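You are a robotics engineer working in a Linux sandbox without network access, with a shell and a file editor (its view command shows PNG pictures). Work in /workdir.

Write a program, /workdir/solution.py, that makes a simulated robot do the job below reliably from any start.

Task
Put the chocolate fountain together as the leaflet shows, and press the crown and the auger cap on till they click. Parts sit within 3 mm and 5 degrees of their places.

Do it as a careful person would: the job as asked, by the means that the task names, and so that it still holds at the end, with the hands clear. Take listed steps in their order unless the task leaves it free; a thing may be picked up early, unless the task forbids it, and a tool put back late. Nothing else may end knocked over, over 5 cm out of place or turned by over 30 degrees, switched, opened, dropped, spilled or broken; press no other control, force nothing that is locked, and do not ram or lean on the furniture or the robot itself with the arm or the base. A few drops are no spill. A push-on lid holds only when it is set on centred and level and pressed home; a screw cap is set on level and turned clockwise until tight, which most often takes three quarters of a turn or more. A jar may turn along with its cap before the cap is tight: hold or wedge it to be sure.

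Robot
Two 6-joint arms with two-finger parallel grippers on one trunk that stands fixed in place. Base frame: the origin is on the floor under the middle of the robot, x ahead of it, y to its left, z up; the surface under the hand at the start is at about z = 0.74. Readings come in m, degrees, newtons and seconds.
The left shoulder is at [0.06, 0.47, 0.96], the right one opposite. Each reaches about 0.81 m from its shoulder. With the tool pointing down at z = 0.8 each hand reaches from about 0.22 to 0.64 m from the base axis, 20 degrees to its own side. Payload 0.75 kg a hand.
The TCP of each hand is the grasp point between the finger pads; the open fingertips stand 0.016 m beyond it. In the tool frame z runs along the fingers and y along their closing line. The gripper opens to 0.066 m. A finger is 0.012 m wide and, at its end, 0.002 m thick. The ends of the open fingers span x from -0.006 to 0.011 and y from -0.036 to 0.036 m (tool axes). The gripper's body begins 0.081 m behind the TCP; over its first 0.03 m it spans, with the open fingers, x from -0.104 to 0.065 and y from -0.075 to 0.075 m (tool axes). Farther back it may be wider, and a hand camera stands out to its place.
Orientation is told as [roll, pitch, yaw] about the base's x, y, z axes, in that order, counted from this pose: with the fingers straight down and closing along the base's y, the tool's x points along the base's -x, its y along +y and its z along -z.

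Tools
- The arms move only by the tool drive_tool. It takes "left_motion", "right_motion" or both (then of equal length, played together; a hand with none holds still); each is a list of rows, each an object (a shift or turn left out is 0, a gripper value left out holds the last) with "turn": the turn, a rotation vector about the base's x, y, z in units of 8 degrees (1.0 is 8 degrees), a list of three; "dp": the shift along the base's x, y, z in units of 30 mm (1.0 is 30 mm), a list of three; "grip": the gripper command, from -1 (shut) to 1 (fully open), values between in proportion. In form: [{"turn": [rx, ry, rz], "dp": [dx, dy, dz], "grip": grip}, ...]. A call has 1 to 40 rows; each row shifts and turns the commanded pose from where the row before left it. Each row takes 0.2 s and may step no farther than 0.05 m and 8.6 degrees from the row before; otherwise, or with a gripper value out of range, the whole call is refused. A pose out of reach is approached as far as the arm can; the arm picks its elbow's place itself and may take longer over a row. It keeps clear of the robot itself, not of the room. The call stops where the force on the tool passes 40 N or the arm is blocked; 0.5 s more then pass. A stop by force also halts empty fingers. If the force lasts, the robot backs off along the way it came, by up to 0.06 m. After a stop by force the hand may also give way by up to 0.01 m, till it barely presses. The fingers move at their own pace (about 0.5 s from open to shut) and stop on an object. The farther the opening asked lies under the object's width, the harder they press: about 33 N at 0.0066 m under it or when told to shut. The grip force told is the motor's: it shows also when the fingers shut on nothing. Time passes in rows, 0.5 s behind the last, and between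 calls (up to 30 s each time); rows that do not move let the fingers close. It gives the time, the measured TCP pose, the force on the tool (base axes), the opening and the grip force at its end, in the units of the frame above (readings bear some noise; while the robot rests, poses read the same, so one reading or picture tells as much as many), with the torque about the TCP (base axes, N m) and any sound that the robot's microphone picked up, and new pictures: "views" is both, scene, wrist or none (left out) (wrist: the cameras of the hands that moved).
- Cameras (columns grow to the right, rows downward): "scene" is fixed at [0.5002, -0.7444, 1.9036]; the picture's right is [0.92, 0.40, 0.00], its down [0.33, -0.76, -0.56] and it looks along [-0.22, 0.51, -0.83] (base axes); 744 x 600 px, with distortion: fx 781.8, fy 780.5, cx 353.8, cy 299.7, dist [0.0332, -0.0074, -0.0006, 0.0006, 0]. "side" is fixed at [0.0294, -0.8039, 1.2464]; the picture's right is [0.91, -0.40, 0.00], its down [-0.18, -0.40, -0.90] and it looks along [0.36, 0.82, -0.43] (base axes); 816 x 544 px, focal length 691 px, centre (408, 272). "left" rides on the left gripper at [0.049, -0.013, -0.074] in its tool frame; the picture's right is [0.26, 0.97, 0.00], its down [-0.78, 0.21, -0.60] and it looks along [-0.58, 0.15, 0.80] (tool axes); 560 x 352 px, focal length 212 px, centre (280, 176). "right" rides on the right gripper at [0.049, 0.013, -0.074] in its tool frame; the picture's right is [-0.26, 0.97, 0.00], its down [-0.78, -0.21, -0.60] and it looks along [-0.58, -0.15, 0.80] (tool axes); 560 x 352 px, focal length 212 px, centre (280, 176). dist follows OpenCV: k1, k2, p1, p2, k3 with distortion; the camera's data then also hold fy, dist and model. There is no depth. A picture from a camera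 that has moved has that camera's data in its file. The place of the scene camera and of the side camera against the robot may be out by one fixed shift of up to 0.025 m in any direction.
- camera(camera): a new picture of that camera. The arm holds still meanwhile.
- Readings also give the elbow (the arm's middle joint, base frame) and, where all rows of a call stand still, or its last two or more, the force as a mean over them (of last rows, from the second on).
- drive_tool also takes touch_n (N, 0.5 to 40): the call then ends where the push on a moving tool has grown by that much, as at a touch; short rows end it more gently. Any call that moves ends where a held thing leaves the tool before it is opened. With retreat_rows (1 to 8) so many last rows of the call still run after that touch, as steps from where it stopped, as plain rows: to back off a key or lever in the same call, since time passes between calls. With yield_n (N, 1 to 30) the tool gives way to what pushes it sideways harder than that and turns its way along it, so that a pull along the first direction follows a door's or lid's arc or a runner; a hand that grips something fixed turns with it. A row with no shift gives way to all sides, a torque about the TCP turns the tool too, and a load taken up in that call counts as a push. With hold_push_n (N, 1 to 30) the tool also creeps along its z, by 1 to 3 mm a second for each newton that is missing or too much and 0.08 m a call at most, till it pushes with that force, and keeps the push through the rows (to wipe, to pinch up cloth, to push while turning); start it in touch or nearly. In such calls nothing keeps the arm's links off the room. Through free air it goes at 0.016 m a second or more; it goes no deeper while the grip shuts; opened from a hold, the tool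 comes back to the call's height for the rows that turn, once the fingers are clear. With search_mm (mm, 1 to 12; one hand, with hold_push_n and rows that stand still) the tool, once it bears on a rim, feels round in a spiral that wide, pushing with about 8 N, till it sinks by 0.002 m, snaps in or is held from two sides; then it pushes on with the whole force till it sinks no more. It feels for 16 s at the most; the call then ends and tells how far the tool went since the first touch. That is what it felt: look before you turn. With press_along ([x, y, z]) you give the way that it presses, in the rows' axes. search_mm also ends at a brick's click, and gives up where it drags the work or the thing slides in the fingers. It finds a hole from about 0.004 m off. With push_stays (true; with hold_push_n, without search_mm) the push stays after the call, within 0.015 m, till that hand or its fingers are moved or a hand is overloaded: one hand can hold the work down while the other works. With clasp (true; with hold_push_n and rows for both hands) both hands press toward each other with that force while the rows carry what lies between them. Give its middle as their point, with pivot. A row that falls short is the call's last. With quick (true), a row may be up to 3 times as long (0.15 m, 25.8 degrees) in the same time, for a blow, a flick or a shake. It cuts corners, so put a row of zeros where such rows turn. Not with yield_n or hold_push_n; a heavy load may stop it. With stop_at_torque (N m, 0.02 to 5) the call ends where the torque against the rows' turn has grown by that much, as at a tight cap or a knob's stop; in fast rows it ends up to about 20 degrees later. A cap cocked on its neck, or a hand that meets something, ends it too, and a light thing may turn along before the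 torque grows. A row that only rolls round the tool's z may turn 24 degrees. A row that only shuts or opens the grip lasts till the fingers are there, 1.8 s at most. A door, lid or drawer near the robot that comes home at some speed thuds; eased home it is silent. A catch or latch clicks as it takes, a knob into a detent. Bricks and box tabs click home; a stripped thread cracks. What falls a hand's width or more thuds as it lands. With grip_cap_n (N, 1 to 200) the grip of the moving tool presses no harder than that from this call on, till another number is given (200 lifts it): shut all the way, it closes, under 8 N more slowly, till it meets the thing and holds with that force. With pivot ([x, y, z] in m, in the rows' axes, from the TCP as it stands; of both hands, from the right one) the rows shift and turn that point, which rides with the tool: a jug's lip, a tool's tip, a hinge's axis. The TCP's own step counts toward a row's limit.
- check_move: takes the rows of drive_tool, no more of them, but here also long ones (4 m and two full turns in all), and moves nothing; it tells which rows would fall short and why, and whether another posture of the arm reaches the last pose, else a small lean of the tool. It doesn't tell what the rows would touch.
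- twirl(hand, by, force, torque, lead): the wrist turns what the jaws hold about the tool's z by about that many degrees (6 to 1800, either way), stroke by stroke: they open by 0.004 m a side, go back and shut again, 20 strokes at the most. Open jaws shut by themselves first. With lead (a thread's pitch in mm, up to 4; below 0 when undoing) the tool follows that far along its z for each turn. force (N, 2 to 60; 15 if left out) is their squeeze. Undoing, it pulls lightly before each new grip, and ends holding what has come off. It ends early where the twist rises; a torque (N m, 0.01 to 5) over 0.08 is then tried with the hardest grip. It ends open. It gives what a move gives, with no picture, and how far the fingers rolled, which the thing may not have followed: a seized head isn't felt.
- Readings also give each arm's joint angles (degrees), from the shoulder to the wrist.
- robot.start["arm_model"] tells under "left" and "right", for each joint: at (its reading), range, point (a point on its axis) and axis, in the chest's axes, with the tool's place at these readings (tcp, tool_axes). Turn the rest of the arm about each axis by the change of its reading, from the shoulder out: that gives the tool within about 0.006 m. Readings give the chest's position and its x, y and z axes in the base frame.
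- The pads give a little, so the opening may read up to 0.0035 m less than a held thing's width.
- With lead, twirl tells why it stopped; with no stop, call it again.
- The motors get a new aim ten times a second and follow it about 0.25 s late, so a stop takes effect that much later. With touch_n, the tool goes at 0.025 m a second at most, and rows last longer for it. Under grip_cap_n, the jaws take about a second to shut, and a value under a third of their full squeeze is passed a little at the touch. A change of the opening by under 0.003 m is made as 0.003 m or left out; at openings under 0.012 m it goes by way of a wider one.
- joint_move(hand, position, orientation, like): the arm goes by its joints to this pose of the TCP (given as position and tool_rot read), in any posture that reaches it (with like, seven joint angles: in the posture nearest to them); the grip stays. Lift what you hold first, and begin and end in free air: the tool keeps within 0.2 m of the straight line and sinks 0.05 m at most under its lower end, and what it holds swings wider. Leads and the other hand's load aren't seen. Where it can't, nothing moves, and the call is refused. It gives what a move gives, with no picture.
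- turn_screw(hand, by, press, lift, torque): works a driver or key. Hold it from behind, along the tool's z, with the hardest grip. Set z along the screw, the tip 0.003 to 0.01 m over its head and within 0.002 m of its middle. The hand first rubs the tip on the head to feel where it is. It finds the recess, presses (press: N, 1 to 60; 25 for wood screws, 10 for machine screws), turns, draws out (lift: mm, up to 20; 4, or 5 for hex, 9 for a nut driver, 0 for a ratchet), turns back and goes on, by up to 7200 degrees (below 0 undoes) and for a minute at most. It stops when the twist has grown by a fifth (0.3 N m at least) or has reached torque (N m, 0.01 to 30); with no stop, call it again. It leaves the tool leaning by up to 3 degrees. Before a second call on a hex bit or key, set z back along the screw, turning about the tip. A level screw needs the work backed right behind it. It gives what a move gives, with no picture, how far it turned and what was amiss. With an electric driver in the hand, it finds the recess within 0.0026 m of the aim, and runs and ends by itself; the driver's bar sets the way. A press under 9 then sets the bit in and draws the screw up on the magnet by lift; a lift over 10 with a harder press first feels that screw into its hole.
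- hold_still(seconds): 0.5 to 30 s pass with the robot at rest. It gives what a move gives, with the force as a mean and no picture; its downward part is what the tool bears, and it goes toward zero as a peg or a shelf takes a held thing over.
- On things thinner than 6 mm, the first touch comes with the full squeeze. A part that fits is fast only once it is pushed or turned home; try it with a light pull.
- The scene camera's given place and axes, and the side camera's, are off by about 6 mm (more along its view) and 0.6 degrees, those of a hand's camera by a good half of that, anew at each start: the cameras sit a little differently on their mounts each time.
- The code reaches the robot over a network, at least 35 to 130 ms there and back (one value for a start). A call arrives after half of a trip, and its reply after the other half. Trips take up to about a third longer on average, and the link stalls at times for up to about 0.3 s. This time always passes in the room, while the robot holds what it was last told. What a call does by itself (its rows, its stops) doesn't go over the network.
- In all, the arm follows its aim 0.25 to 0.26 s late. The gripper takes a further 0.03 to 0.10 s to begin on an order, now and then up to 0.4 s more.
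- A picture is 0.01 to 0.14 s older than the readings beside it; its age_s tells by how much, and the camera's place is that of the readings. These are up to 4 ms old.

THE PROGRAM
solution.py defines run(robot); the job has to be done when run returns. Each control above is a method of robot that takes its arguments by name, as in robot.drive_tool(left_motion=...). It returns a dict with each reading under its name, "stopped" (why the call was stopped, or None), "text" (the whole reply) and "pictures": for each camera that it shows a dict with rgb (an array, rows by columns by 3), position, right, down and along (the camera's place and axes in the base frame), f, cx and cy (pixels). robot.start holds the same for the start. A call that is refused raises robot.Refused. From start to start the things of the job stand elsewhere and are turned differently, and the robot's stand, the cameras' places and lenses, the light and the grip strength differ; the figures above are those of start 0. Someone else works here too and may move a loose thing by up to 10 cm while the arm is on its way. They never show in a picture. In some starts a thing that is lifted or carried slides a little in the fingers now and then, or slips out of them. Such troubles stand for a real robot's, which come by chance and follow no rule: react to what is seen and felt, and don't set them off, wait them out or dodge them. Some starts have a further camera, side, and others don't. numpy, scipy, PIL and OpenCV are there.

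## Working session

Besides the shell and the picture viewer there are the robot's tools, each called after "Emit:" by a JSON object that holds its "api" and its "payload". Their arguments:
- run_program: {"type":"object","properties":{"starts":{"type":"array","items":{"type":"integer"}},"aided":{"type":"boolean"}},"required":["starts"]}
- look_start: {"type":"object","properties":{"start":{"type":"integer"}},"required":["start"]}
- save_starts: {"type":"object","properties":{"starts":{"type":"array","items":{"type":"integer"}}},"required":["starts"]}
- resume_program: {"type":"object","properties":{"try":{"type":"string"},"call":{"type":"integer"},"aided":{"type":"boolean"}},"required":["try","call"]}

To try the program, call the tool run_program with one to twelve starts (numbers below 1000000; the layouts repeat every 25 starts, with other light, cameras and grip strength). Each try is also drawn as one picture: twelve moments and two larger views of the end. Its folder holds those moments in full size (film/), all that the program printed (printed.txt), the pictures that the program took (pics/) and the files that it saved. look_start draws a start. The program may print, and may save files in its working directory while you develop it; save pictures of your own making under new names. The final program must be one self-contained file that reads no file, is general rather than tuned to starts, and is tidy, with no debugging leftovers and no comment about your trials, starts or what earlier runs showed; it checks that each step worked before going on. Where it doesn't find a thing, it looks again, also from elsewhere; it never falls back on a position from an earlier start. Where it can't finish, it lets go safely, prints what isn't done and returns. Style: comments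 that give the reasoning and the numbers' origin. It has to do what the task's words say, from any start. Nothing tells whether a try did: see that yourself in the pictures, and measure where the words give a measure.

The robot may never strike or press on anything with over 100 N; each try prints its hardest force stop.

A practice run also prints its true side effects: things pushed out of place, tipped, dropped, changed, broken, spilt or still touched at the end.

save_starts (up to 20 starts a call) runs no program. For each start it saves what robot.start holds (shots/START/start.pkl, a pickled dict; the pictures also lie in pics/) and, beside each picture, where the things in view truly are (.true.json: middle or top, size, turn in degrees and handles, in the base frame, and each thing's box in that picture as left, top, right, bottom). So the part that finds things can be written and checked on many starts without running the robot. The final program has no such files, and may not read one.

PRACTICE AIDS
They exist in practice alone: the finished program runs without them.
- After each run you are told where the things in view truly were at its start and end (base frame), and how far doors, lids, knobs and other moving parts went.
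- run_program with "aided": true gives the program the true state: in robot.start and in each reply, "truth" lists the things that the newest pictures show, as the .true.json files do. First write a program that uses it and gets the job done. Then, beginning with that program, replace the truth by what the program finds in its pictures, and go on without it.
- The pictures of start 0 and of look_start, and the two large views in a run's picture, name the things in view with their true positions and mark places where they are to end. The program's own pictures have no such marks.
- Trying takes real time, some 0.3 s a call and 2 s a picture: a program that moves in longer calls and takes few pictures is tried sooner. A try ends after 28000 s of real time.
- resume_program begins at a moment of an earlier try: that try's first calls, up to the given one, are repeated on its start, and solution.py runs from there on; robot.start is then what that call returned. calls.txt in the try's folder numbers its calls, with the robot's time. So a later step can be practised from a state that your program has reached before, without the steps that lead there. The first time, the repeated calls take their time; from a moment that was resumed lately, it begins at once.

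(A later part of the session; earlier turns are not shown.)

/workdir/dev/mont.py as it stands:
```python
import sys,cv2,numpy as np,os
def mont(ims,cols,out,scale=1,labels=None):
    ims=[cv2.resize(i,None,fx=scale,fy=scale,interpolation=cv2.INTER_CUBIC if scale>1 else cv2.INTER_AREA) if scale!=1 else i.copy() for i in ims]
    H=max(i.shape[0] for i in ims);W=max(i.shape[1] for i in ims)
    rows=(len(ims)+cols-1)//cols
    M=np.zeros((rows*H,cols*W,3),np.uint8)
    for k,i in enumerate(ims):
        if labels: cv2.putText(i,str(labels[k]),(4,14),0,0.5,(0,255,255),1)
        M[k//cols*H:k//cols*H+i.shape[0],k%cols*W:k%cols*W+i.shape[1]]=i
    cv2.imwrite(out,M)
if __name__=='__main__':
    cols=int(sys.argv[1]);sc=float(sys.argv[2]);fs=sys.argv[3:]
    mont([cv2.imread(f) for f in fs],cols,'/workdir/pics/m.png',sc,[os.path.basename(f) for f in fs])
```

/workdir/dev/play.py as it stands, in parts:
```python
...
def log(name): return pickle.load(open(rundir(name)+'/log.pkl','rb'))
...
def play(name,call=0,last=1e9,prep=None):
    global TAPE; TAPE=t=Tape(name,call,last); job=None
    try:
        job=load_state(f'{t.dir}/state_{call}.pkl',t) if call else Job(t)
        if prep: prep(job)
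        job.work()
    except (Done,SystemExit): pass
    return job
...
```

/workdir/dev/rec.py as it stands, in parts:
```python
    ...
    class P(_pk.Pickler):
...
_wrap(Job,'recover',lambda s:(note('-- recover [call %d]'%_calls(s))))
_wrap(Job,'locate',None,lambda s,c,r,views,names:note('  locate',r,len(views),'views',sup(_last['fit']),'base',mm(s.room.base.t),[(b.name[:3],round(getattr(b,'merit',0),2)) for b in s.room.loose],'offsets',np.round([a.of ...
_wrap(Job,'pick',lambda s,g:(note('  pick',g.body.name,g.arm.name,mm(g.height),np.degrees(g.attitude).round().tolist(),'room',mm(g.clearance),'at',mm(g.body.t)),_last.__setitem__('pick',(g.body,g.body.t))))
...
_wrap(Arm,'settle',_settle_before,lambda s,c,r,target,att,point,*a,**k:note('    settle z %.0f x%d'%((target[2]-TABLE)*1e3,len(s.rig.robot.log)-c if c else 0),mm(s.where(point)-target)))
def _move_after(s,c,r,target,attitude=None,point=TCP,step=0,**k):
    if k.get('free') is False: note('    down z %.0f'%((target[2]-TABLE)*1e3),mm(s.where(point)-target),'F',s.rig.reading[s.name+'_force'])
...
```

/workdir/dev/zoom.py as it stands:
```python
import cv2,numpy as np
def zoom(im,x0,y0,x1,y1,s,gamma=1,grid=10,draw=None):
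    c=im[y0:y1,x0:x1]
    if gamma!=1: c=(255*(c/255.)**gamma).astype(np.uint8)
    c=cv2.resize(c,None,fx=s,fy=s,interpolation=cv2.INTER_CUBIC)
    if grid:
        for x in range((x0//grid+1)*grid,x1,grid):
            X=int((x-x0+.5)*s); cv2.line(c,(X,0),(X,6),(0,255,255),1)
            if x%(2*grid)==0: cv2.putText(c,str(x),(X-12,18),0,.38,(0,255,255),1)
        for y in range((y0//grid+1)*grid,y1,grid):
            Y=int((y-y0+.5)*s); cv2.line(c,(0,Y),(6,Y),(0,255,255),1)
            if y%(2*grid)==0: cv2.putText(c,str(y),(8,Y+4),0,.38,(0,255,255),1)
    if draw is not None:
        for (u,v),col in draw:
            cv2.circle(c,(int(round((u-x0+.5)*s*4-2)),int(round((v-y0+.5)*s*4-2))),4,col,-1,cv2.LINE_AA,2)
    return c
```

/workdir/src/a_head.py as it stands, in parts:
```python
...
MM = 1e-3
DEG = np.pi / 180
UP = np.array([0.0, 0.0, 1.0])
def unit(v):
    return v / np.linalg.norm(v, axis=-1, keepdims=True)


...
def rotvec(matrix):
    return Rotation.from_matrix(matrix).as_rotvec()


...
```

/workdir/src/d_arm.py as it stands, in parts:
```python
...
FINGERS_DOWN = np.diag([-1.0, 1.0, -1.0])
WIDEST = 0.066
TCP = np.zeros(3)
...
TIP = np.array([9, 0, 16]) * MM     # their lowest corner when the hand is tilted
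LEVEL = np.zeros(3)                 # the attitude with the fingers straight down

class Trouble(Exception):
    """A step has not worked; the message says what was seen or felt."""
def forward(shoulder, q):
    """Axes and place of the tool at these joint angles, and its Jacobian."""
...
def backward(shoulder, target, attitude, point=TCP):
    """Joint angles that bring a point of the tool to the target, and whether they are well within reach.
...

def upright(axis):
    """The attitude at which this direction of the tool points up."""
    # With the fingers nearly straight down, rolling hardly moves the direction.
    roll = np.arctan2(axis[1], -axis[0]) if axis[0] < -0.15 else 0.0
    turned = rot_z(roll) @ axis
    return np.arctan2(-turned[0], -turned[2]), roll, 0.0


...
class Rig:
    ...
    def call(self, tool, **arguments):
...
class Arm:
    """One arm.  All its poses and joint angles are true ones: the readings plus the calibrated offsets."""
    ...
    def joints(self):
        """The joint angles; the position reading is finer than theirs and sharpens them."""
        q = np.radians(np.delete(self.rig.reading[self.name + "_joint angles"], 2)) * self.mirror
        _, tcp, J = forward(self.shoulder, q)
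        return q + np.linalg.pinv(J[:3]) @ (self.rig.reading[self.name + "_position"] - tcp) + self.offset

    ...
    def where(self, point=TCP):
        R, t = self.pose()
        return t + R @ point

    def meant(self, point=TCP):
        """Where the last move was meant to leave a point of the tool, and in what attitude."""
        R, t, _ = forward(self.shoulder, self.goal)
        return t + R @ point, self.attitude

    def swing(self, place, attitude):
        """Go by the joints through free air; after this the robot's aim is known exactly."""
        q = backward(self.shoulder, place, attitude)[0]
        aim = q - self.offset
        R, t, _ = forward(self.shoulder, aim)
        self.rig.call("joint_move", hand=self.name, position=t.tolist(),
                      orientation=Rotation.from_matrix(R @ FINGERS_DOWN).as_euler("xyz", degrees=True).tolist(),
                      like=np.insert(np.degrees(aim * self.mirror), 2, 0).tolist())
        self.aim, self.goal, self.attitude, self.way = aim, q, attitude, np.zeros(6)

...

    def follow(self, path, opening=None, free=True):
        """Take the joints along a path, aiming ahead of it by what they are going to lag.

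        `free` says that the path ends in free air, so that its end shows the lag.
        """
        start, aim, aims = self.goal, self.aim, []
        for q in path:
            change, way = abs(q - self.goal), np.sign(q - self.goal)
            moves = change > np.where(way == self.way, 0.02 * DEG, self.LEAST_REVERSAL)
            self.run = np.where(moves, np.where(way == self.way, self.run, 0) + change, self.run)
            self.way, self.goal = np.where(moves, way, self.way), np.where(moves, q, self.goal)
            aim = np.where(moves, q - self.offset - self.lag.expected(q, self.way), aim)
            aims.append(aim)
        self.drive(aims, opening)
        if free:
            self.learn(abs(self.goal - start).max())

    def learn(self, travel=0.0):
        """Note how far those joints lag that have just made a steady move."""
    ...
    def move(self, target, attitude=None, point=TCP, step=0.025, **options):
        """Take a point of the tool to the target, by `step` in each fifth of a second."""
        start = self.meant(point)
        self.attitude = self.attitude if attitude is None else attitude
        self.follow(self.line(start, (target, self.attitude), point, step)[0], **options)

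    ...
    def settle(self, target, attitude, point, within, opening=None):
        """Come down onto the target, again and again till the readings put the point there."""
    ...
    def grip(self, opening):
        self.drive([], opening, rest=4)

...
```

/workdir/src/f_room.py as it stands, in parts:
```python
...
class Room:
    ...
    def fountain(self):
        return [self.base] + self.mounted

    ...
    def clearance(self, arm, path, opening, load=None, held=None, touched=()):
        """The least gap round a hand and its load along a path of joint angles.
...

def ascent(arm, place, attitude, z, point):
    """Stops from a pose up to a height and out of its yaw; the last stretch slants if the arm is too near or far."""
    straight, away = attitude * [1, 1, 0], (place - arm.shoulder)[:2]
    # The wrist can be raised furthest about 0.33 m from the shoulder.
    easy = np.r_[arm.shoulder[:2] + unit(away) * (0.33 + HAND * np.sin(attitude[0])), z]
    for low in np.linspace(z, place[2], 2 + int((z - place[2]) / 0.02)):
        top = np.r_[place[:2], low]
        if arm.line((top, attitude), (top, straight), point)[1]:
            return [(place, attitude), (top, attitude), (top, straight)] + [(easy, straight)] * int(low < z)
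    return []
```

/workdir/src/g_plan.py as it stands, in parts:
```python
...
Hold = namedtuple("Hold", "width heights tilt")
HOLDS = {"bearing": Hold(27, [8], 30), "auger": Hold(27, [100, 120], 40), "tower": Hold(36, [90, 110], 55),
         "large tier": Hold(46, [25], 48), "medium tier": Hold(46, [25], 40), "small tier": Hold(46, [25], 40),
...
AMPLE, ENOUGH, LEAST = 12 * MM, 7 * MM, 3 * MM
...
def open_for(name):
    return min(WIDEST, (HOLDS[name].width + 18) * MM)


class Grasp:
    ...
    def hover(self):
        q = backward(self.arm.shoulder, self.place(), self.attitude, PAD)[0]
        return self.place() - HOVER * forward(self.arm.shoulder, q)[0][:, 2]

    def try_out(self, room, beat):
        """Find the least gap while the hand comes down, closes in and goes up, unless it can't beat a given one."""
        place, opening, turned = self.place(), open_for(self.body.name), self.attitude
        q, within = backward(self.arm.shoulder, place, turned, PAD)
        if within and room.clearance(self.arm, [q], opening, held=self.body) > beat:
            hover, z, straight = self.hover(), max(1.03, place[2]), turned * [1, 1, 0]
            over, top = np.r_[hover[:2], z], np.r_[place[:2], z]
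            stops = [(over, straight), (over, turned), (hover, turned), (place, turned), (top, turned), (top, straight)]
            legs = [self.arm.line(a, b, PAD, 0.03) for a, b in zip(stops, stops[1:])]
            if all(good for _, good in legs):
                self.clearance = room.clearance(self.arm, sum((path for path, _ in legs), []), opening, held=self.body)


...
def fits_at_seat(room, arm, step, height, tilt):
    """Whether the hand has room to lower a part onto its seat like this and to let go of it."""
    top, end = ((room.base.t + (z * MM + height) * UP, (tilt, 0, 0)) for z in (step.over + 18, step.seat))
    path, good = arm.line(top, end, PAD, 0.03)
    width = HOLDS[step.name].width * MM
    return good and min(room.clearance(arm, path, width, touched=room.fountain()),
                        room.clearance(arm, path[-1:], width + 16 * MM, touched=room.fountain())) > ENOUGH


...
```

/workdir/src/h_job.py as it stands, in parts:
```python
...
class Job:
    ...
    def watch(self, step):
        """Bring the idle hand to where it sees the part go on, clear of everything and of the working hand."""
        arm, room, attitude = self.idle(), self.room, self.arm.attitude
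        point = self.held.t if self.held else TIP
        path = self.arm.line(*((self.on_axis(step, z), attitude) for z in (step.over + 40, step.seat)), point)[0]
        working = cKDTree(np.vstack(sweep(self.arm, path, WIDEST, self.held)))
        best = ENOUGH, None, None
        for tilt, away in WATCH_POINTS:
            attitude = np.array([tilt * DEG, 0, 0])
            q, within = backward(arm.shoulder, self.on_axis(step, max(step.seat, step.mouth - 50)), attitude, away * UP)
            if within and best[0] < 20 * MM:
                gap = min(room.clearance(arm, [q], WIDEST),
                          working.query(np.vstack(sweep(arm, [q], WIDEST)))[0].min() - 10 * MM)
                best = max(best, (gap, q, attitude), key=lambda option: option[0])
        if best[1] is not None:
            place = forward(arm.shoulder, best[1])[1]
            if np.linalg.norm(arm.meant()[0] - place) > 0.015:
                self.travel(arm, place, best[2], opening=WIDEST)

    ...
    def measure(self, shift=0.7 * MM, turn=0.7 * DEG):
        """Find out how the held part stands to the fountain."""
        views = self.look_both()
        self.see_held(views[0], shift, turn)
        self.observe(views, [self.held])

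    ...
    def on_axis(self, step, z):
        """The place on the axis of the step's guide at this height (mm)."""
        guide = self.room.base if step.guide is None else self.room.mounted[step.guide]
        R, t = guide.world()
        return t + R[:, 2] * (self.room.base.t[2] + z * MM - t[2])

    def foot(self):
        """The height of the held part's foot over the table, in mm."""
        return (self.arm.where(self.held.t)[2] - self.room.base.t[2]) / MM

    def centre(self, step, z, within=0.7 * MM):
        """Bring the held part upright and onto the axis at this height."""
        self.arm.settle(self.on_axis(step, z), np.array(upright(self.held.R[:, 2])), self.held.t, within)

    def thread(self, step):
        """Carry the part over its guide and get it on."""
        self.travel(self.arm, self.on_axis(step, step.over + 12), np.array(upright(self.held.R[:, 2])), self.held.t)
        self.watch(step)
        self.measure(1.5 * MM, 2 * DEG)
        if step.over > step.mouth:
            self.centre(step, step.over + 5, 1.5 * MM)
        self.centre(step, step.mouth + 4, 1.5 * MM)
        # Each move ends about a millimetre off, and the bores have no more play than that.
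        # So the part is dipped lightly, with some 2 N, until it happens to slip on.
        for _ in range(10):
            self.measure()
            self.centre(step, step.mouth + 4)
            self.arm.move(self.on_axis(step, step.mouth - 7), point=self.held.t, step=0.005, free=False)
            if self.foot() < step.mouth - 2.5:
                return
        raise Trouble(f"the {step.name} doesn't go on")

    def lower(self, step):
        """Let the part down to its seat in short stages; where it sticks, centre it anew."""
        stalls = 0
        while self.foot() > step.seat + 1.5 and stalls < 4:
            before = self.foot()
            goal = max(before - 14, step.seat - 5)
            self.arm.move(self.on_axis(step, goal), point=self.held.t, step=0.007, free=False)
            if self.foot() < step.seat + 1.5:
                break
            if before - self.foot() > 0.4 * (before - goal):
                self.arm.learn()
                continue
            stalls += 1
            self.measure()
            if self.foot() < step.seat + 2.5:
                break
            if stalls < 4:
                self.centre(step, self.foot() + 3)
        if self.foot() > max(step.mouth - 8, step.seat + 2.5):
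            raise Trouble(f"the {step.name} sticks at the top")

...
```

```bash
cd /workdir/dev && cat > /tmp/t.py <<'E'
import sys; sys.path.insert(0,'/workdir/dev')
import play as P
from play import *
_f=Arm.follow
def f(s,path,opening=None,free=True):
    a=s.aim; _f(s,path,opening,free)
    print(P.TAPE.i,len(path),'free' if free else 'dip ','q',np.degrees(s.goal[[1,2,4]]).round(0),'err',np.degrees(s.joints()-s.goal).round(2),'way',s.way.astype(int),'lag',np.degrees(s.joints()-s.offset-s.aim).round(2)[:5])
Arm.follow=f
job=play('018_start1',213,262)
E
python /tmp/t.py | cut -c1-200 | tail -32; cat > /tmp/t2.py <<'E'
import sys; sys.path.insert(0,'/workdir/dev')
from play import *
L=log('018_start1')
print([(i,L[i][2]['left_joint angles'][4:6]) for i in range(108,126) if L[i][0]=='drive_tool'])
E
python /tmp/t2.py
```

```text
215 26 free q [ 25. 124.  25.] err [ 0.1  -0.12  0.02 -2.71 -0.9   2.75] way [-1  1  1  1 -1 -1] lag [-0.03  0.13 -0.49 -2.12 -0.22]
217 9 free q [ 34. 117.  25.] err [ 0.22  0.09 -0.06 -0.12  0.31 -0.39] way [-1  1  1  1 -1 -1] lag [ 0.16  0.3  -0.57 -0.25  0.38]
218 6 free q [ 34. 117.  25.] err [ 0.14 -0.1   0.13 -0.12 -0.19  0.11] way [-1  1  1  1 -1 -1] lag [ 0.21  0.16 -0.42 -0.32  0.07]
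220 4 free q [ 27. 118.  25.] err [ 0.01  0.25  0.01 -0.29 -0.33  0.49] way [-1 -1  1 -1 -1  1] lag [ 0.09  1.92 -0.44 -0.26 -0.14]
222 31 free q [40. 43. 58.] err [-0.28  0.29 -0.73  0.21  0.81 -0.01] way [-1 -1  1 -1 -1 -1] lag [-0.14  2.85 -0.99  0.02  1.15]
223 19 free q [-10. 121.  19.] err [-0.05  0.24 -0.55  0.34  0.4  -0.26] way [ 1  1  1 -1 -1 -1] lag [-0.03  0.21 -0.61 -0.18  0.97]
226 6 free q [40. 44. 57.] err [ 0.09 -0.17  1.1   0.42 -0.55 -0.45] way [-1  1  1  1 -1 -1] lag [0.   0.59 0.29 0.17 0.44]
227 6 free q [40. 44. 57.] err [ 0.36 -0.09  0.71 -0.16 -0.59 -0.15] way [-1  1  1  1 -1 -1] lag [ 0.32  0.56  0.31 -0.15  0.11]
228 6 free q [40. 44. 57.] err [ 0.02  0.41 -0.2  -0.17  0.66 -0.15] way [-1  1  1  1 -1 -1] lag [ 0.13  1.01 -0.29 -0.24  1.11]
229 6 free q [40. 44. 57.] err [ 0.06  0.39 -0.76  0.04  0.71 -0.25] way [-1  1  1  1 -1 -1] lag [ 0.18  1.17 -0.93 -0.1   1.42]
230 8 free q [39. 51. 50.] err [-0.18 -0.45  0.22  0.22 -0.37 -0.25] way [-1  1  1  1 -1 -1] lag [-0.04  0.48 -0.25  0.11  0.6 ]
231 6 free q [39. 51. 50.] err [ 0.02  0.28 -0.63  0.12  0.08 -0.45] way [-1  1  1  1 -1 -1] lag [ 0.07  0.98 -0.99  0.12  0.87]
232 6 free q [39. 51. 50.] err [-0.04 -0.3   0.56  0.13 -0.44 -0.25] way [-1  1  1  1 -1 -1] lag [ 0.02  0.52 -0.06  0.18  0.38]
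235 6 free q [39. 51. 50.] err [ 0.05  0.11  0.1   0.09 -0.06 -0.24] way [-1  1  1  1 -1 -1] lag [ 0.09  0.81 -0.3   0.19  0.59]
236 6 free q [39. 51. 50.] err [-0.05  0.2  -0.53 -0.21  0.32 -0.24] way [-1  1  1  1 -1 -1] lag [ 0.01  0.95 -0.89 -0.08  0.95]
237 6 free q [39. 51. 50.] err [-0.    0.02  0.39  0.   -0.28 -0.14] way [-1  1  1  1 -1 -1] lag [ 0.04  0.84 -0.18  0.06  0.47]
238 6 free q [39. 51. 50.] err [-0.01 -0.11 -0.07  0.2  -0.03 -0.54] way [-1  1  1  1 -1 -1] lag [ 0.04  0.72 -0.49  0.26  0.62]
239 6 free q [39. 51. 50.] err [ 0.07 -0.54  1.34 -0.   -0.71 -0.24] way [-1  1  1  1 -1 -1] lag [ 0.12  0.25  0.9   0.13 -0.07]
240 3 dip  q [39. 53. 48.] err [-0.01 -0.46  0.08  0.   -0.98 -0.54] way [-1  1  1  1 -1 -1] lag [ 0.03  0.12 -0.06  0.13 -0.61]
243 6 free q [40. 51. 50.] err [ 0.05  0.03  0.33 -0.15  0.35 -0.25] way [-1  1  1  1 -1 -1] lag [ 0.12  0.61  0.2  -0.02  0.73]
244 6 free q [40. 51. 50.] err [ 0.02 -0.13  0.14  0.14 -0.26 -0.25] way [-1  1  1  1 -1 -1] lag [0.11 0.46 0.14 0.21 0.26]
245 3 dip  q [40. 53. 48.] err [-0.06 -0.23 -0.6   0.35 -0.34 -0.15] way [-1  1  1  1 -1 -1] lag [ 0.03  0.31 -0.54  0.42  0.08]
248 6 free q [40. 51. 50.] err [-0.15 -0.29  0.42  0.22 -0.07 -0.42] way [-1  1  1  1 -1 -1] lag [-0.05  0.26  0.48  0.34  0.36]
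249 6 free q [40. 51. 50.] err [ 0.05 -0.34  0.56 -0.11 -0.71 -0.22] way [-1  1  1  1 -1 -1] lag [ 0.08  0.08  0.79  0.11 -0.32]
250 3 dip  q [40. 53. 48.] err [-0.01  0.12 -1.23  0.4   0.11 -0.32] way [-1  1  1  1 -1 -1] lag [ 0.03  0.4  -0.77  0.62  0.24]
253 6 free q [40. 51. 50.] err [ 0.04  0.3  -0.05 -0.28  0.21 -0.12] way [-1  1  1  1 -1  1] lag [ 0.09  0.58  0.41 -0.11  0.33]
254 6 free q [40. 51. 50.] err [-0.06 -0.26  0.35  0.09 -0.16 -0.32] way [-1  1  1  1 -1  1] lag [0.01 0.14 0.79 0.15 0.04]
255 6 free q [40. 51. 50.] err [-0.05  0.16 -0.25  0.4   0.23 -0.32] way [-1  1  1  1 -1  1] lag [-0.01  0.46  0.34  0.49  0.37]
256 3 dip  q [40. 53. 48.] err [-0.07 -0.02 -0.95  0.31 -0.17 -0.22] way [-1  1  1  1 -1  1] lag [-0.03  0.34 -0.46  0.41  0.06]
259 6 free q [39. 52. 49.] err [ 0.08  0.37 -1.18 -0.09  0.58 -0.42] way [-1  1  1  1 -1  1] lag [ 0.1   0.73 -0.69  0.15  0.82]
260 6 free q [39. 52. 49.] err [ 0.06  0.03  0.04 -0.1  -0.22 -0.32] way [-1  1  1  1 -1  1] lag [0.12 0.55 0.2  0.11 0.24]
261 3 dip  q [39. 53. 47.] err [ 0.03 -0.1  -0.92 -0.08 -0.21 -0.32] way [-1  1  1  1 -1  1] lag [ 0.09  0.43 -0.74  0.12  0.17]
[(108, [2.4, 34.2]), (109, [2.6, 33.9]), (110, [2.5, 32.2]), (111, [2.5, 29.8]), (112, [2.6, 27.5]), (113, [2.8, 25.3]), (114, [2.2, 23.0]), (115, [1.6, 20.8]), (116, [1.9, 18.7]), (117, [2.2, 16.5]), (118, [2.5, 14.6]), (119, [2.8, 12.6]), (122, [1.7, 11.5]), (123, [1.6, 9.5]), (124, [2.3, 7.6]), (125, [3.9, 5.1])]
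```

```bash
cd /workdir && cat > dev/ed.py <<'E'
def sub(path, old, new):
    path='/workdir/src/'+path if '/' not in path else path
    s=open(path).read(); assert s.count(old)==1,(path,old,s.count(old)); open(path,'w').write(s.replace(old,new))
def between(path, first, last, new):
    path='/workdir/src/'+path if '/' not in path else path
    s=open(path).read(); assert s.count(first)==1,(first,s.count(first)); a=s.index(first); b=s.index(last,a+1) if last else len(s); open(path,'w').write(s[:a]+new+s[b:])
E
PYTHONPATH=dev python - <<'E'
from ed import *
between('d_arm.py','    def swing(','    def follow(','''    def order(self, tool, **arguments):
        """Make a call that moves this arm; if it ends early, go on from where the arm is."""
        reply = self.rig.call(tool, **arguments)
        why = reply.get("stopped") or ("out of reach" in reply["text"] and "out of reach")
        if why:
            self.goal, self.way = self.joints(), np.zeros(6)
            self.aim = self.goal - self.offset
            raise Trouble(f"the {self.name} arm was stopped ({why})")

    def jump(self, aim):
        """Aim at these joint angles by a move of the joints; after this the robot's aim is known exactly."""
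        R, t, _ = forward(self.shoulder, aim)
        self.order("joint_move", hand=self.name, position=t.tolist(),
                   orientation=Rotation.from_matrix(R @ FINGERS_DOWN).as_euler("xyz", degrees=True).tolist(),
                   like=np.insert(np.degrees(aim * self.mirror), 2, 0).tolist())
        self.aim = aim

    def swing(self, place, attitude):
        """Go by the joints through free air, from whatever posture the arm is in."""
        start, end = self.joints(), backward(self.shoulder, place, attitude)[0]
        for self.goal in np.linspace(start, end, 2 + int(abs(end - start).max() / (40 * DEG)))[1:]:
            self.jump(self.goal - self.offset)
        self.attitude, self.way = attitude, np.zeros(6)

    def send(self, rows):
        for first in range(0, len(rows), 40):
            self.order("drive_tool", **{self.name + "_motion": rows[first:first + 40]})

    def drive(self, aims, opening=None):
        """Take the aim through these joint angles."""
        rows = [] if opening is None else [{"grip": float(np.clip(2 * opening / WIDEST - 1, -1, 1))}]
        for aim in aims:
            if straight([self.aim, aim]):
                self.send(rows)
                self.jump(aim)
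                rows = []
            else:
                (R, t, _), (next_R, next_t, _) = forward(self.shoulder, self.aim), forward(self.shoulder, aim)
                shift, turn = (next_t - t) / 0.03, rotvec(next_R @ R.T) / (8 * DEG)
                parts = 1 + int(max(np.linalg.norm(shift) / 1.4, np.linalg.norm(turn)))   # within a row's limits
                rows += [{"dp": (shift / parts).tolist(), "turn": (turn / parts).tolist()} for _ in range(parts)]
                self.aim = aim
        self.send(rows)

''')
sub('d_arm.py','''        self.drive([], opening, rest=4)''','''        self.drive([self.aim] * 2, opening)''')
sub('d_arm.py','''def upright(axis):''','''def straight(path, within=7 * DEG):
    """Whether the wrist is nearly straight somewhere on a path of joint angles.

    There the least turn of the tool takes a wide roll of the forearm, and rows of poses can't be followed.
    """
    bends = np.array(path)[:, 4]
    return bends.min() < within and bends.max() > -within


def upright(axis):''')
sub('d_arm.py','''        self.drive(aims, opening)
        if free:''','''        self.drive(aims, opening)
        if np.linalg.norm(self.where() - self.meant()[0]) > 0.04:
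            self.goal = self.joints()
            raise Trouble(f"the {self.name} arm didn't get to where it was sent")
        if free:''')
# planner
sub('g_plan.py','''    return good and min(room.clearance(arm, path, width, touched=room.fountain()),
                        room.clearance(arm, path[-1:], width + 16 * MM, touched=room.fountain())) > ENOUGH''','''    return (good and not straight(path, 11 * DEG)
            and room.clearance(arm, path, width, touched=room.fountain()) > ENOUGH
            and room.clearance(arm, path[-1:], open_for(step.name), touched=room.fountain()) > ENOUGH)''')
sub('g_plan.py','"tower": Hold(36, [90, 110], 55)','"tower": Hold(36, [90, 110], 45)')
sub('g_plan.py','''        if within and room.clearance(self.arm, [q], opening, held=self.body) > beat:''','''        within = within and not straight([q, q + Arm.RUN_UP], 10 * DEG)
        if within and room.clearance(self.arm, [q], opening, held=self.body) > beat:''')
sub('g_plan.py','''hover, z, straight = self.hover(), max(1.03, place[2]), turned * [1, 1, 0]''','''hover, z, ahead = self.hover(), max(1.03, place[2]), turned * [1, 1, 0]''')
sub('g_plan.py','''[(over, straight), (over, turned), (hover, turned), (place, turned), (top, turned), (top, straight)]''','''[(over, ahead), (over, turned), (hover, turned), (place, turned), (top, turned), (top, ahead)]''')
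s=open('src/f_room.py').read(); a=s.index('def ascent'); open('src/f_room.py','w').write(s[:a]+s[a:].replace('straight','ahead'))
between('h_job.py','        if step.over > step.mouth:','    def lower(','''        if step.over > step.mouth:
            self.centre(step, step.over + 5, 2 * MM)
        self.centre(step, step.mouth + 5, 2 * MM)
        # Each move ends about a millimetre off, and the bores have no more play than that.  So the part
        # is dipped lightly, with some 2 N, a little to this side and that, until it slips on.
        for aside in (0, 0, 1, -1, 0, 1, -1, 0):
            self.measure()
            self.dip(step, aside * (MM if step.guide == 2 else 0.4 * MM))
            if self.foot() < step.mouth - 2.5:
                return
        raise Trouble(f"the {step.name} doesn't go on")

    def dip(self, step, aside):
        arm, point = self.arm, self.held.t
        attitude = np.array(upright(self.held.R[:, 2]))
        outward = unit((self.room.base.t - arm.shoulder) * [1, 1, 0])
        stops = [(0, 4), (0, -7)]   # mm beyond the axis and over the mouth
        if step.guide == 2:
            # A ring has under half a millimetre of play on the tower.  Leaning, and a little short of the axis, it
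            # hooks its near side over the tower's edge, which centres it as it is moved on.
            attitude, stops = attitude + [6 * DEG, 0, 0], [(-2.5, 5), (-2.5, -2), (0.5, -8)]
        places = [self.on_axis(step, step.mouth + z) + beyond * MM * outward + aside * np.cross(UP, outward)
                  for beyond, z in stops]
        arm.settle(places[0], attitude, point, 1.3 * MM if step.guide == 2 else 0.7 * MM)
        for place in places[1:]:
            arm.move(place, point=point, step=0.004, free=False)

''')
sub('h_job.py','''            self.arm.move(self.on_axis(step, goal), point=self.held.t, step=0.007, free=False)''','''            self.arm.move(self.on_axis(step, goal), np.array(upright(self.held.R[:, 2])), self.held.t, 0.007, free=False)''')
sub('h_job.py','''            if within and best[0] < 20 * MM:''','''            if within and best[0] < 20 * MM and not straight([q]):''')
sub('/workdir/dev/rec.py',"attitude=None,point=TCP,step=0,**k","attitude=None,point=TCP,step=0,**k")
sub('/workdir/dev/rec.py',"round(getattr(b,'merit',0),2)","round(float(getattr(b,'merit',0)),2)")
E
sh dev/build.sh "" 018_start1 129; cd dev;  time python plan3.py
```

```text
0 [bearing -1000 -> 3 4s] FAIL 4s
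1 r35/0 l40/0 r45/0 r43/0 r35/0 r40/0 l40/30 l40/0 r40/0 r35/0 1s
2 l35/30 l35/0 l45/0 r43/0 r35/45 r40/45 r45/30*10 l35/0 r35/0 r35/0 1s
3 l35/45 l40/30 l40/45 r43/0 l40/0 r40/0 r35/0 l40/0 r35/0 r30/0 1s
4 [bearing -1000 -> 3 8s] FAIL 8s
5 [bearing -1000 -> 12 move auger l40/0 l40/0 by [-73. -54.] 1s] l35/15 l40/0 l55/0 [large tier -1000 -> 3 4s] FAIL 6s
6 r5/120 l40/15 l45/0 [large tier -1000 -> 3 3s] FAIL 4s
7 l30/0 l40/30 l45/0 r43/30 l35/0 r40/0 r40/30 l40/0 r35/0 l35/-30 1s
8 r30/-15 l35/0 l40/0 r48/0 l40/0 r40/0 l40/0 l40/0 r40/0 r35/0 1s
9 r15/45*10 r40/0 l45/0 [large tier -1000 -> 12 move large tier r50/0 r50/30 by [-144.  400.] 0s] l43/-45 l40/0 r30/0 r35/60 l40/0 r35/0 r10/-90*9 2s
10 l30/15 l35/0 l45/0 r48/0 r40/30 r40/0 l25/75 l40/0 r35/0 l35/0 1s
11 l35/0 l40/60 l45/0 r48/0 r40/0 r45/0 l45/0 l40/0 r40/0 l40/0 1s
12 r30/45 l40/15 l45/0 r43/0 l40/0 r40/0 r40/30 l40/0 r35/-30 l35/-30 1s
13 l30/-75 r45/0 l45/0 [large tier -1000 -> 5 move large tier r50/0 r50/-15 by [-99. 369.] 2s] l43/0 [spacer 0 -> 12 move spacer l0/-105 l0/0 by [ 39. 136.] 1s] l40/-30 r40/45 r15/135 l40/0 r35/0 r35/45 4s
14 l30/45 l40/30 l25/0 r43/0 l40/0 r40/0 r40/0 l40/0 r35/-30 r35/0 1s
15 r30/45 r40/0 [tower -1000 -> 12 move tower l40/0 l40/0 by [-32. -48.] 1s] r40/0 [large tier -1000 -> 12 move large tier r50/0 r50/-15 by [-14. 406.] 0s] l48/0 r40/0 r30/0 r35/-15 [small tier 6 -> 12 move small tier l40/0 l40/0 by [ 12. -65.] 0s] r40/0 r35/0 r35/0 2s
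16 l30/30 l40/0 l45/0 r48/0 l40/0 r45/0 l40/-30 l40/0 r40/0 l35/15 1s
17 r30/30 l45/0 l40/30 r43/0 l35/-45 r35/75 r40/45 l35/-60 r35/0 r35/15 1s
18 l30/15 l40/0 l50/0 r43/0 r40/0 r40/0 l40/75*11 l45/0 r40/0 r40/0 1s
19 [bearing -1000 -> 8 move tower l50/0 l50/0 by [-117.  -82.] 7s] l55/0*11 r40/0 l45/0 [large tier -1000 -> 3 1s] FAIL 9s
20 l10/-105 l45/0 l35/30 r43/0 l40/0 r35/60 r40/45 l35/0 r35/-45 [cap 6 -> 12 move cap r0/105 r0/-30 by [  7. -77.] 1s] r35/45 3s
21 r30/0 l40/0 l50/0 r48/0 l40/0 r45/0 r40/0 l40/0 r45/0 l35/30 1s
22 l30/15 r40/0 [tower -1000 -> 12 move tower l40/0 l40/30 by [-132.  131.] 0s] l50/0 r43/0 l40/0 r40/0 r40/0 l40/30 r40/0 l40/30 1s
23 l55/0*7 l40/15 l45/0 r43/30 l40/0 r40/0 l40/-30 l40/0 r35/-30 r35/0 1s
24 l30/30 l40/30 l40/45 [large tier -1000 -> 12 move large tier r50/0 r50/30 by [-165.  401.] 2s] l43/-45 r35/0 r25/75 l40/45 l40/0 r35/0 l35/-30 4s
real	1m2.002s
user	1m1.533s
sys	0m0.572s
```

Emit:
{"api": "resume_program", "payload": {"try": "018_start1", "call": 129, "aided": true}}

```text
start 1: the program ran to its end; ended at 1020 s after 549 calls; force stops 5, the hardest at 45 N; side effects: none; picture: runs/019_start1/film.png
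truly, at the start (base frame, m): fountain base middle [0.459, -0.06, 0.791], turned -92.0 degrees; auger bearing middle [0.338, -0.167, 0.744], turned 102.0 degrees; fountain auger middle [0.5, 0.133, 0.829], turned -60.0 degrees; fountain tower middle [0.38, 0.084, 0.824], turned 166.0 degrees; large tier middle [0.495, -0.235, 0.755], turned -90.0 degrees; tier spacer middle [0.426, 0.183, 0.746], turned 27.0 degrees; medium tier middle [0.367, -0.309, 0.755], turned 68.0 degrees; tier spacer middle [0.338, -0.433, 0.746], turned -22.0 degrees; small tier middle [0.346, 0.279, 0.755], turned -115.0 degrees; fountain crown middle [0.506, -0.394, 0.751], turned -172.0 degrees; auger cap middle [0.329, 0.118, 0.75], turned -90.0 degrees; leaflet middle [0.669, -0.285, 0.873], turned -90.0 degrees
truly, at the end (base frame, m): fountain base middle [0.459, -0.06, 0.791], turned -92.0 degrees; auger bearing middle [0.459, -0.06, 0.822], turned 102.0 degrees; fountain auger middle [0.459, -0.06, 0.915], turned -75.0 degrees; fountain tower middle [0.46, -0.06, 0.89], turned 170.0 degrees; large tier middle [0.46, -0.06, 0.861], turned -46.0 degrees; tier spacer middle [0.459, -0.06, 0.924], turned -16.0 degrees; medium tier middle [0.46, -0.06, 0.903], turned 86.0 degrees; tier spacer middle [0.46, -0.06, 0.882], turned 18.0 degrees; small tier middle [0.46, -0.06, 0.945], turned -129.0 degrees; fountain crown middle [0.46, -0.06, 0.975], turned -135.0 degrees; auger cap middle [0.459, -0.06, 1.001], turned -86.0 degrees; carousel post middle [0.564, -0.551, 0.819], turned -90.0 degrees; carousel spindle middle [0.564, -0.62, 0.832], turned -90.0 degrees
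Step 4: no hand can get at the large tier.
Step 4: the large tier is not where it was.
Step 10: the right arm was stopped (stopped in row 1 (right hand): the force on the tool passed its limit at 40 N (the readings are from after the stop); the commanded pose is now the measured one).
Step 10: the right arm was stopped (stopped in row 1 (right hand): the force on the tool passed its limit at 40 N (the readings are from after the stop); the commanded pose is now the measured one).
Step 10: the right arm was stopped (stopped in row 1 (right hand): the force on the tool passed its limit at 41 N (the readings are from after the stop); the commanded pose is now the measured one).
Step 10: the right arm was stopped (stopped in row 1 (right hand): the force on the tool passed its limit at 43 N (the readings are from after the stop); the commanded pose is now the measured one).
Step 10: the right arm was stopped (stopped in row 1 (right hand): the force on the tool passed its limit at 45 N (the readings are from after the stop); the commanded pose is now the measured one).
```

```bash
cd /workdir && cat > dev/n.sh <<'E'
#!/bin/sh
# n.sh run [from-pattern]: compact notes
grep -v "in hand" /workdir/runs/$1/notes.txt | sed -e 's/| fountain.*//' -e 's/stopped in row.*limit/FORCE/' -e 's/(the readings.*//' | cut -c1-150 | sed -n "/${2:-.}/,\$p"
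E
chmod +x dev/n.sh; dev/n.sh 019_start1 | awk '!/down z (1|20|21)/' | head -190
```

```text
== [call 129] t=204 large tier
  TROUBLE no hand can get at the large tier 
-- recover [call 129]
== [call 144] t=223 large tier
  locate True 14 views 0.66/6179 base [458.7, -65.9, 739.6] [('lar', 0.73), ('med', 0.72), ('sma', 0.71), ('cro', 0.68), ('cap', 0.63), ('spa', 0.61),
  pick large tier right 25.0 [50.0, 0.0, 0.0] room 16.6 at [491.7, -241.8, 740.0]
  hover moved [3.4, 2.6, 0.3] 0.68/268
    settle z 25 x1 [-0.5, -1.2, -1.3]
  set down at [310.0, -180.0, 740.0]
    settle z 5 x3 [-0.5, 1.2, -0.7]
    down z -4 [2.9, 4.3, 4.3] F [-3.1, -4.5, 8.9]
  pick large tier left 25.0 [48.0, 0.0, 15.0] room 9.9 at [312.9, -175.7, 739.6]
  TROUBLE the large tier is not where it was 0.29/260
-- recover [call 202]
== [call 208] t=334 large tier
  locate True 14 views 0.67/6116 base [459.0, -66.1, 739.6] [('lar', 0.73), ('sma', 0.72), ('med', 0.69), ('cro', 0.66), ('cap', 0.61), ('spa', 0.6), 
  pick large tier left 25.0 [48.0, 0.0, 0.0] room 22.6 at [310.9, -179.6, 740.0]
  hover moved [6.2, -8.9, 0.1] 0.36/270
    settle z 25 x2 [0.1, -0.1, 1.9]
  see  [4.5, -0.6, 276.2] [0.2, 0.6] true [4.0, 0.0, 275.0] tilt 1 0.59/320 0.60/119 
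    settle z 269 x2 [-1.5, 0.6, -2.2]
    settle z 239 x1 [0.0, -0.1, -0.8]
  see  [-0.7, -0.5, 236.8] [0.2, 0.1] true [-1.0, 0.0, 236.0] tilt 1 0.58/320 0.58/133 
    settle z 239 x3 [0.9, -0.1, 0.4]
    down z 232 [0.1, -1.8, 0.6] F [2.0, -0.4, 3.4]
    down z 226 [0.2, -2.1, 5.8] F [-5.1, 6.4, 2.1]
  see  [1.3, -2.8, 232.1] [-4.2, 5.1] true [0.0, -1.0, 232.0] tilt 8 0.59/322 0.59/134 
    settle z 239 x1 [-0.7, 0.5, -1.1]
    down z 232 [-0.3, -0.5, 1.1] F [-3.0, 5.4, 2.0]
    down z 226 [0.3, -1.5, 7.5] F [-6.3, 6.7, 3.3]
  see  [0.9, -1.9, 233.4] [-4.3, 5.5] true [0.0, 0.0, 233.0] tilt 8 0.57/321 0.62/134 
    settle z 239 x1 [-0.5, 0.3, -2.1]
    down z 232 [0.1, 0.0, 2.6] F [0.9, -1.5, 3.7]
    down z 226 [-0.5, -2.5, 8.9] F [-6.3, 7.0, 2.9]
  see  [0.8, -2.3, 235.0] [-3.5, 5.6] true [0.0, -1.0, 235.0] tilt 8 0.58/321 0.57/131 
    settle z 239 x3 [0.9, 0.5, 0.1]
    down z 232 [1.4, -0.9, 2.3] F [1.8, -0.3, 2.4]
    down z 226 [-0.0, 0.3, 0.8] F [-5.7, 8.2, -1.1]
  released
  see  [1.1, 0.1, 104.8] [0.0, -0.3] true [1.0, 0.0, 106.0] tilt 0 0.65/194 0.49/98 
== [call 292] t=456 spacer
  pick spacer right 8.5 [35.0, 0.0, 0.0] room 15.5 at [331.8, -438.1, 740.0]
  hover moved [0.4, -0.8, -0.3] 0.68/186
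    settle z 8 x2 [-0.3, 0.6, -0.7]
  see  [-1.2, 3.1, 272.2] [0.7, 0.3] true [-1.0, 3.0, 272.0] tilt 2 0.56/231 0.63/71 
    settle z 269 x2 [-0.3, -0.9, -0.7]
    settle z 239 x2 [1.3, 0.6, -0.2]
  see  [1.7, 0.6, 238.5] [-0.0, 0.1] true [2.0, 1.0, 239.0] tilt 1 0.58/213 0.59/63 
    settle z 239 x1 [0.6, -0.5, 0.1]
    down z 232 [0.3, -1.0, 0.9] F [1.6, 0.9, 4.5]
    down z 226 [0.6, -0.3, 7.0] F [-3.4, -2.1, 7.2]
  see  [0.1, -0.6, 232.8] [-4.0, -5.3] true [0.0, 0.0, 233.0] tilt 6 0.61/216 0.70/61 
    settle z 239 x2 [-1.0, 0.7, -0.9]
    down z 232 [0.2, 0.9, 2.4] F [1.0, 1.9, 4.1]
    down z 226 [1.7, -0.3, 1.8] F [0.3, 0.9, 1.3]
  released
  see  [0.9, 0.6, 135.7] [-0.0, -0.3] true [1.0, 1.0, 136.0] tilt 0 0.78/112 0.70/62 
== [call 337] t=527 medium tier
  pick medium tier right 25.0 [40.0, 0.0, 0.0] room 43.7 at [361.9, -314.9, 740.0]
  hover moved [1.0, -0.3, -0.1] 0.73/258
    settle z 25 x2 [-0.1, -1.3, 0.7]
  see  [-4.7, 4.9, 270.3] [0.8, -0.4] true [-4.0, 5.0, 270.0] tilt 1 0.67/283 0.65/112 
    settle z 269 x1 [-0.7, -0.9, 0.0]
    settle z 239 x1 [0.9, -0.1, 0.6]
  see  [0.9, -0.2, 239.3] [0.2, -0.2] true [2.0, 0.0, 239.0] tilt 0 0.68/282 0.62/128 
    settle z 239 x1 [0.3, 0.3, -0.5]
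    down z 232 [0.5, 0.0, 0.8] F [1.1, 1.1, 3.4]
    down z 226 [-1.0, -0.8, -0.4] F [0.9, 0.4, 2.8]
  released
  see  [0.9, 0.0, 147.5] [0.0, 0.3] true [1.0, 0.0, 148.0] tilt 0 0.66/210 0.60/125 
== [call 374] t=584 spacer
  pick spacer left 8.5 [40.0, 0.0, 30.0] room 19.1 at [428.6, 178.7, 740.0]
  hover moved [-4.5, -0.4, -0.7] 0.71/191
    settle z 8 x2 [1.3, 0.3, -0.0]
  see  [0.2, -2.1, 282.4] [-0.8, 0.8] true [1.0, -3.0, 283.0] tilt 0 0.59/216 0.48/70 
    settle z 269 x2 [1.1, 1.0, -2.8]
    settle z 239 x2 [0.6, 0.1, 0.5]
  see  [1.5, 0.1, 239.1] [-0.6, 0.2] true [2.0, 0.0, 239.0] tilt 0 0.60/202 0.61/62 
    settle z 239 x3 [0.0, 0.0, 1.4]
    down z 232 [-0.0, -0.9, 2.3] F [1.1, -0.9, 3.1]
    down z 226 [-0.3, -0.4, 2.4] F [-7.5, 9.2, -1.0]
  released
  see  [-0.2, -0.1, 177.6] [-0.1, 0.5] true [0.0, 0.0, 178.0] tilt 0 0.70/112 0.73/70 
== [call 406] t=641 small tier
  pick small tier left 25.0 [40.0, 0.0, 0.0] room 37.2 at [349.4, 276.0, 740.0]
  hover moved [0.7, -1.7, -0.1] 0.74/234
    settle z 25 x1 [-0.7, -0.1, -2.4]
  see  [-2.7, -2.6, 278.7] [-0.4, 0.3] true [-3.0, -3.0, 278.0] tilt 1 0.66/299 0.59/119 
    settle z 269 x2 [1.4, 0.9, 2.6]
    settle z 239 x2 [1.5, 1.0, 1.2]
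  see  [1.9, 1.1, 239.4] [0.3, 0.0] true [3.0, 1.0, 239.0] tilt 1 0.67/301 0.59/110 
    settle z 239 x1 [-0.8, 0.6, -1.0]
    down z 232 [0.2, -0.0, 1.8] F [1.5, -1.0, 2.1]
    down z 226 [-0.2, 0.3, 5.8] F [-5.5, 8.3, 2.5]
  see  [-0.1, 0.3, 231.8] [-3.5, 4.9] true [-1.0, 1.0, 232.0] tilt 7 0.63/302 0.57/111 
    settle z 239 x5 [-1.0, -0.2, 0.5]
    down z 232 [-0.2, -1.2, 1.4] F [0.5, -1.8, 3.5]
    down z 226 [1.0, -1.2, 5.9] F [-6.4, 7.9, 0.9]
  see  [0.9, -0.8, 231.4] [-4.2, 5.3] true [1.0, 0.0, 231.0] tilt 8 0.66/301 0.61/111 
    settle z 239 x1 [-0.2, 0.3, 1.2]
    down z 232 [-0.1, -0.4, 0.4] F [1.2, -1.4, 2.8]
    down z 226 [0.9, -2.1, 4.9] F [-6.3, 8.7, 0.9]
  see  [4.4, -5.2, 228.7] [-7.0, 8.1] true [3.0, -4.0, 229.0] tilt 11 0.72/290 0.63/110 
    settle z 231 x5 [2.4, -2.0, -2.2]
  see  [-1.2, 0.7, 228.2] [6.9, -6.8] true [1.0, -2.0, 228.0] tilt 9 0.64/288 0.55/111 
    settle z 231 x5 [-0.7, 0.0, -1.4]
  released
  see  [-0.8, 0.3, 190.0] [0.2, 0.5] true [0.0, 0.0, 190.0] tilt 0 0.68/191 0.67/117 
== [call 472] t=737 crown
  pick crown right 20.0 [40.0, 0.0, 0.0] room 35.1 at [501.1, -400.9, 740.0]
  hover moved [-0.2, -0.7, -0.3] 0.75/193
    settle z 20 x1 [-0.3, 0.9, -0.9]
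  see  [-0.7, 1.5, 273.6] [0.5, 0.1] true [0.0, 1.0, 273.0] tilt 1 0.67/239 0.75/70 
    settle z 269 x1 [-0.7, -0.7, -1.5]
    settle z 258 x1 [0.1, -0.3, 0.9]
  see  [0.4, -0.4, 258.9] [-0.1, 0.2] true [0.0, -1.0, 258.0] tilt 0 0.65/237 0.75/69 
    settle z 257 x5 [-0.1, 1.0, -0.1]
    down z 246 [-0.1, 0.1, -1.0] F [0.8, 1.1, 3.5]
    down z 231 [2.2, 0.5, 3.5] F [0.7, 1.8, 7.2]
    down z 220 [5.2, 1.7, 13.5] F [2.6, 3.7, 13.7]
  see  [4.2, 1.2, 233.9] [-1.5, -1.3] true [5.0, 1.0, 234.0] tilt 2 0.64/225 0.73/69 
    settle z 237 x4 [-0.5, -0.1, 0.4]
    down z 223 [0.5, 0.7, 2.4] F [0.7, 1.2, 5.0]
  released
  see  [0.3, -0.0, 225.4] [-0.1, 0.2] true [1.0, 0.0, 225.0] tilt 0 0.67/182 0.65/115 
-- press [call 515]
  see  
    settle z 243 x1 [0.4, -0.0, -0.9]
    down z 235 [2.1, 1.3, 5.8] F [3.4, 4.8, 9.0]
    push [-0.2, -0.1, -0.3] dq [-0.0, -0.2, 0.4, 0.1, -0.4, -0.1] F [6.0, -0.0, 14.0] 0
    push [-0.5, -0.2, -0.6] dq [-0.1, -0.2, 0.4, 0.3, -0.4, -0.3] F [4.0, 1.0, 16.0] 0
    push [-1.7, -0.0, -0.5] dq [-0.1, -0.3, 0.5, 0.2, -0.2, -0.3] F [-4.0, 1.0, 14.0] 0
    push [-1.0, -0.1, -0.7] dq [-0.0, -0.1, 0.2, -0.0, 0.1, -0.3] F [-10.0, 1.0, 16.0] 0
    push [-0.5, 0.1, -0.6] dq [0.0, 0.1, -0.2, 0.0, 0.4, -0.3] F [-7.0, 1.0, 21.0] 0
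    push [0.1, 0.2, -1.0] dq [0.1, 0.2, -0.2, -0.1, 0.2, -0.2] F [-9.0, 1.0, 23.0] 0
  !! drive_tool None snap
    push [0.2, -0.0, -2.2] dq [0.0, 0.3, -0.2, -0.1, 0.2, -0.2] F [-13.0, 1.0, 27.0] 1
    push [1.3, 0.1, -1.3] dq [-0.1, 0.1, 0.2, 0.3, -0.6, -0.3] F [6.0, -0.0, 12.0] 1
== [call 529] t=823 cap
  pick cap right 12.0 [35.0, 0.0, 0.0] room 40.0 at [330.8, 114.3, 740.0]
  hover moved [2.6, 1.8, -0.2] 0.84/48
    settle z 12 x1 [1.0, 0.2, -1.9]
  see  [1.3, -1.1, 279.5] [0.3, 0.0] true [-1.0, -3.0, 280.0] tilt 1 0.82/50 0.30/17 
    settle z 269 x2 [-0.5, 1.3, -2.8]
  see  [-0.4, 1.2, 266.7] [0.1, 0.3] true [-3.0, -1.0, 267.0] tilt 1 0.80/50 0.31/18 
    settle z 268 x2 [-0.6, -0.1, 0.8]
    down z 257 [2.3, 1.3, 6.7] F [2.9, 2.9, 8.4]
  see  [1.8, 0.9, 263.3] [-0.7, -0.9] true [-1.0, -1.0, 264.0] tilt 2 0.81/50 0.37/18 
    settle z 268 x2 [-0.3, -0.1, -1.0]
    down z 257 [1.6, 1.9, 6.1] F [2.2, 2.1, 8.0]
  see  [1.7, 2.0, 263.4] [-0.6, -0.4] true [-1.0, 0.0, 264.0] tilt 1 0.81/50 0.37/18 
    settle z 268 x1 [0.7, 0.1, 0.2]
    down z 257 [2.0, 1.0, 6.7] F [2.3, 1.6, 7.6]
  see  [1.4, 1.5, 263.6] [-0.3, -0.5] true [-1.0, -1.0, 264.0] tilt 1 0.79/50 0.37/18 
    settle z 268 x2 [-0.6, 0.2, -0.6]
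    down z 257 [2.3, 1.9, 6.5] F [2.2, 2.7, 9.0]
  see  [2.7, 1.4, 263.4] [-0.3, -0.4] true [1.0, 0.0, 264.0] tilt 1 0.78/50 0.42/18 
    settle z 268 x2 [0.6, 0.0, 0.4]
    down z 257 [2.5, 2.0, 6.6] F [2.5, 4.2, 9.0]
  see  [2.1, 1.6, 263.2] [-0.4, -0.7] true [1.0, -1.0, 264.0] tilt 2 0.76/50 0.41/18 
    settle z 268 x1 [0.3, 0.0, -1.1]
    down z 257 [1.4, -0.1, 1.6] F [1.0, 1.2, 2.7]
    down z 248 [1.5, 0.5, 4.3] F [1.5, 1.6, 5.1]
  released
  see  [-0.5, -0.5, 255.1] [-0.1, -1.0] true [0.0, 0.0, 253.0] tilt 0 0.88/53 0.78/31 
-- press [call 575]
  see  
    settle z 277 x1 [-0.1, -0.6, -0.2]
    down z 269 [1.4, 0.8, 6.4] F [4.2, 5.0, 8.2]
    push [0.0, -0.2, -0.2] dq [-0.1, -0.0, 0.1, 0.1, -0.1, -0.1] F [6.0, 1.0, 11.0] 1
    push [0.4, -0.9, -0.8] dq [-0.1, 0.0, 0.1, -0.1, -0.2, -0.1] F [1.0, -1.0, 12.0] 1
    push [0.0, -0.5, -1.7] dq [-0.1, 0.1, 0.2, 0.1, -0.1, -0.1] F [-1.0, 1.0, 15.0] 1
    push [-0.5, -0.5, -2.4] dq [-0.1, 0.2, -0.0, 0.1, 0.2, -0.1] F [-9.0, 1.0, 15.0] 1
    push [0.5, -1.0, -2.6] dq [-0.0, 0.4, -0.2, -0.2, 0.1, 0.1] F [-9.0, 0.0, 18.0] 1
    push [1.8, -0.1, -2.6] dq [0.1, 0.4, -0.2, -0.4, -0.2, 0.5] F [1.0, -1.0, 28.0] 1
    push [1.6, 0.3, -2.8] dq [0.1, 0.4, -0.2, -0.2, -0.2, 0.4] F [3.0, -1.0, 33.0] 1
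    push [0.6, 0.5, -2.9] dq [0.1, 0.4, -0.2, -0.1, 0.1, 0.5] F [-0.0, -0.0, 35.0] 1
  !! drive_tool FORCE at 40 N 
  TROUBLE the right arm was stopped (FORCE at 40 N 
-- recover [call 589]
== [call 595] t=912 cap
-- press [call 595]
  see  
    settle z 277 x3 [0.4, -0.6, -0.6]
    down z 269 [2.3, 1.5, 4.6] F [6.2, 5.7, 12.0]
    push [-0.3, 0.0, -0.4] dq [0.0, -0.1, 0.3, 0.0, -0.2, 0.0] F [7.0, 0.0, 14.0] 1
    push [-1.1, -0.3, -0.6] dq [-0.0, -0.1, 0.2, 0.0, 0.1, 0.0] F [-6.0, 1.0, 11.0] 1
    push [-0.8, -0.4, -0.8] dq [-0.0, -0.0, 0.1, 0.0, 0.1, 0.0] F [-1.0, -0.0, 16.0] 1
    push [-0.9, -0.9, -1.0] dq [-0.1, 0.0, 0.0, 0.0, 0.3, 0.0] F [-8.0, 0.0, 16.0] 1
    push [0.1, -1.3, -1.1] dq [-0.0, 0.1, -0.1, -0.3, 0.1, 0.2] F [-10.0, -1.0, 17.0] 1
```

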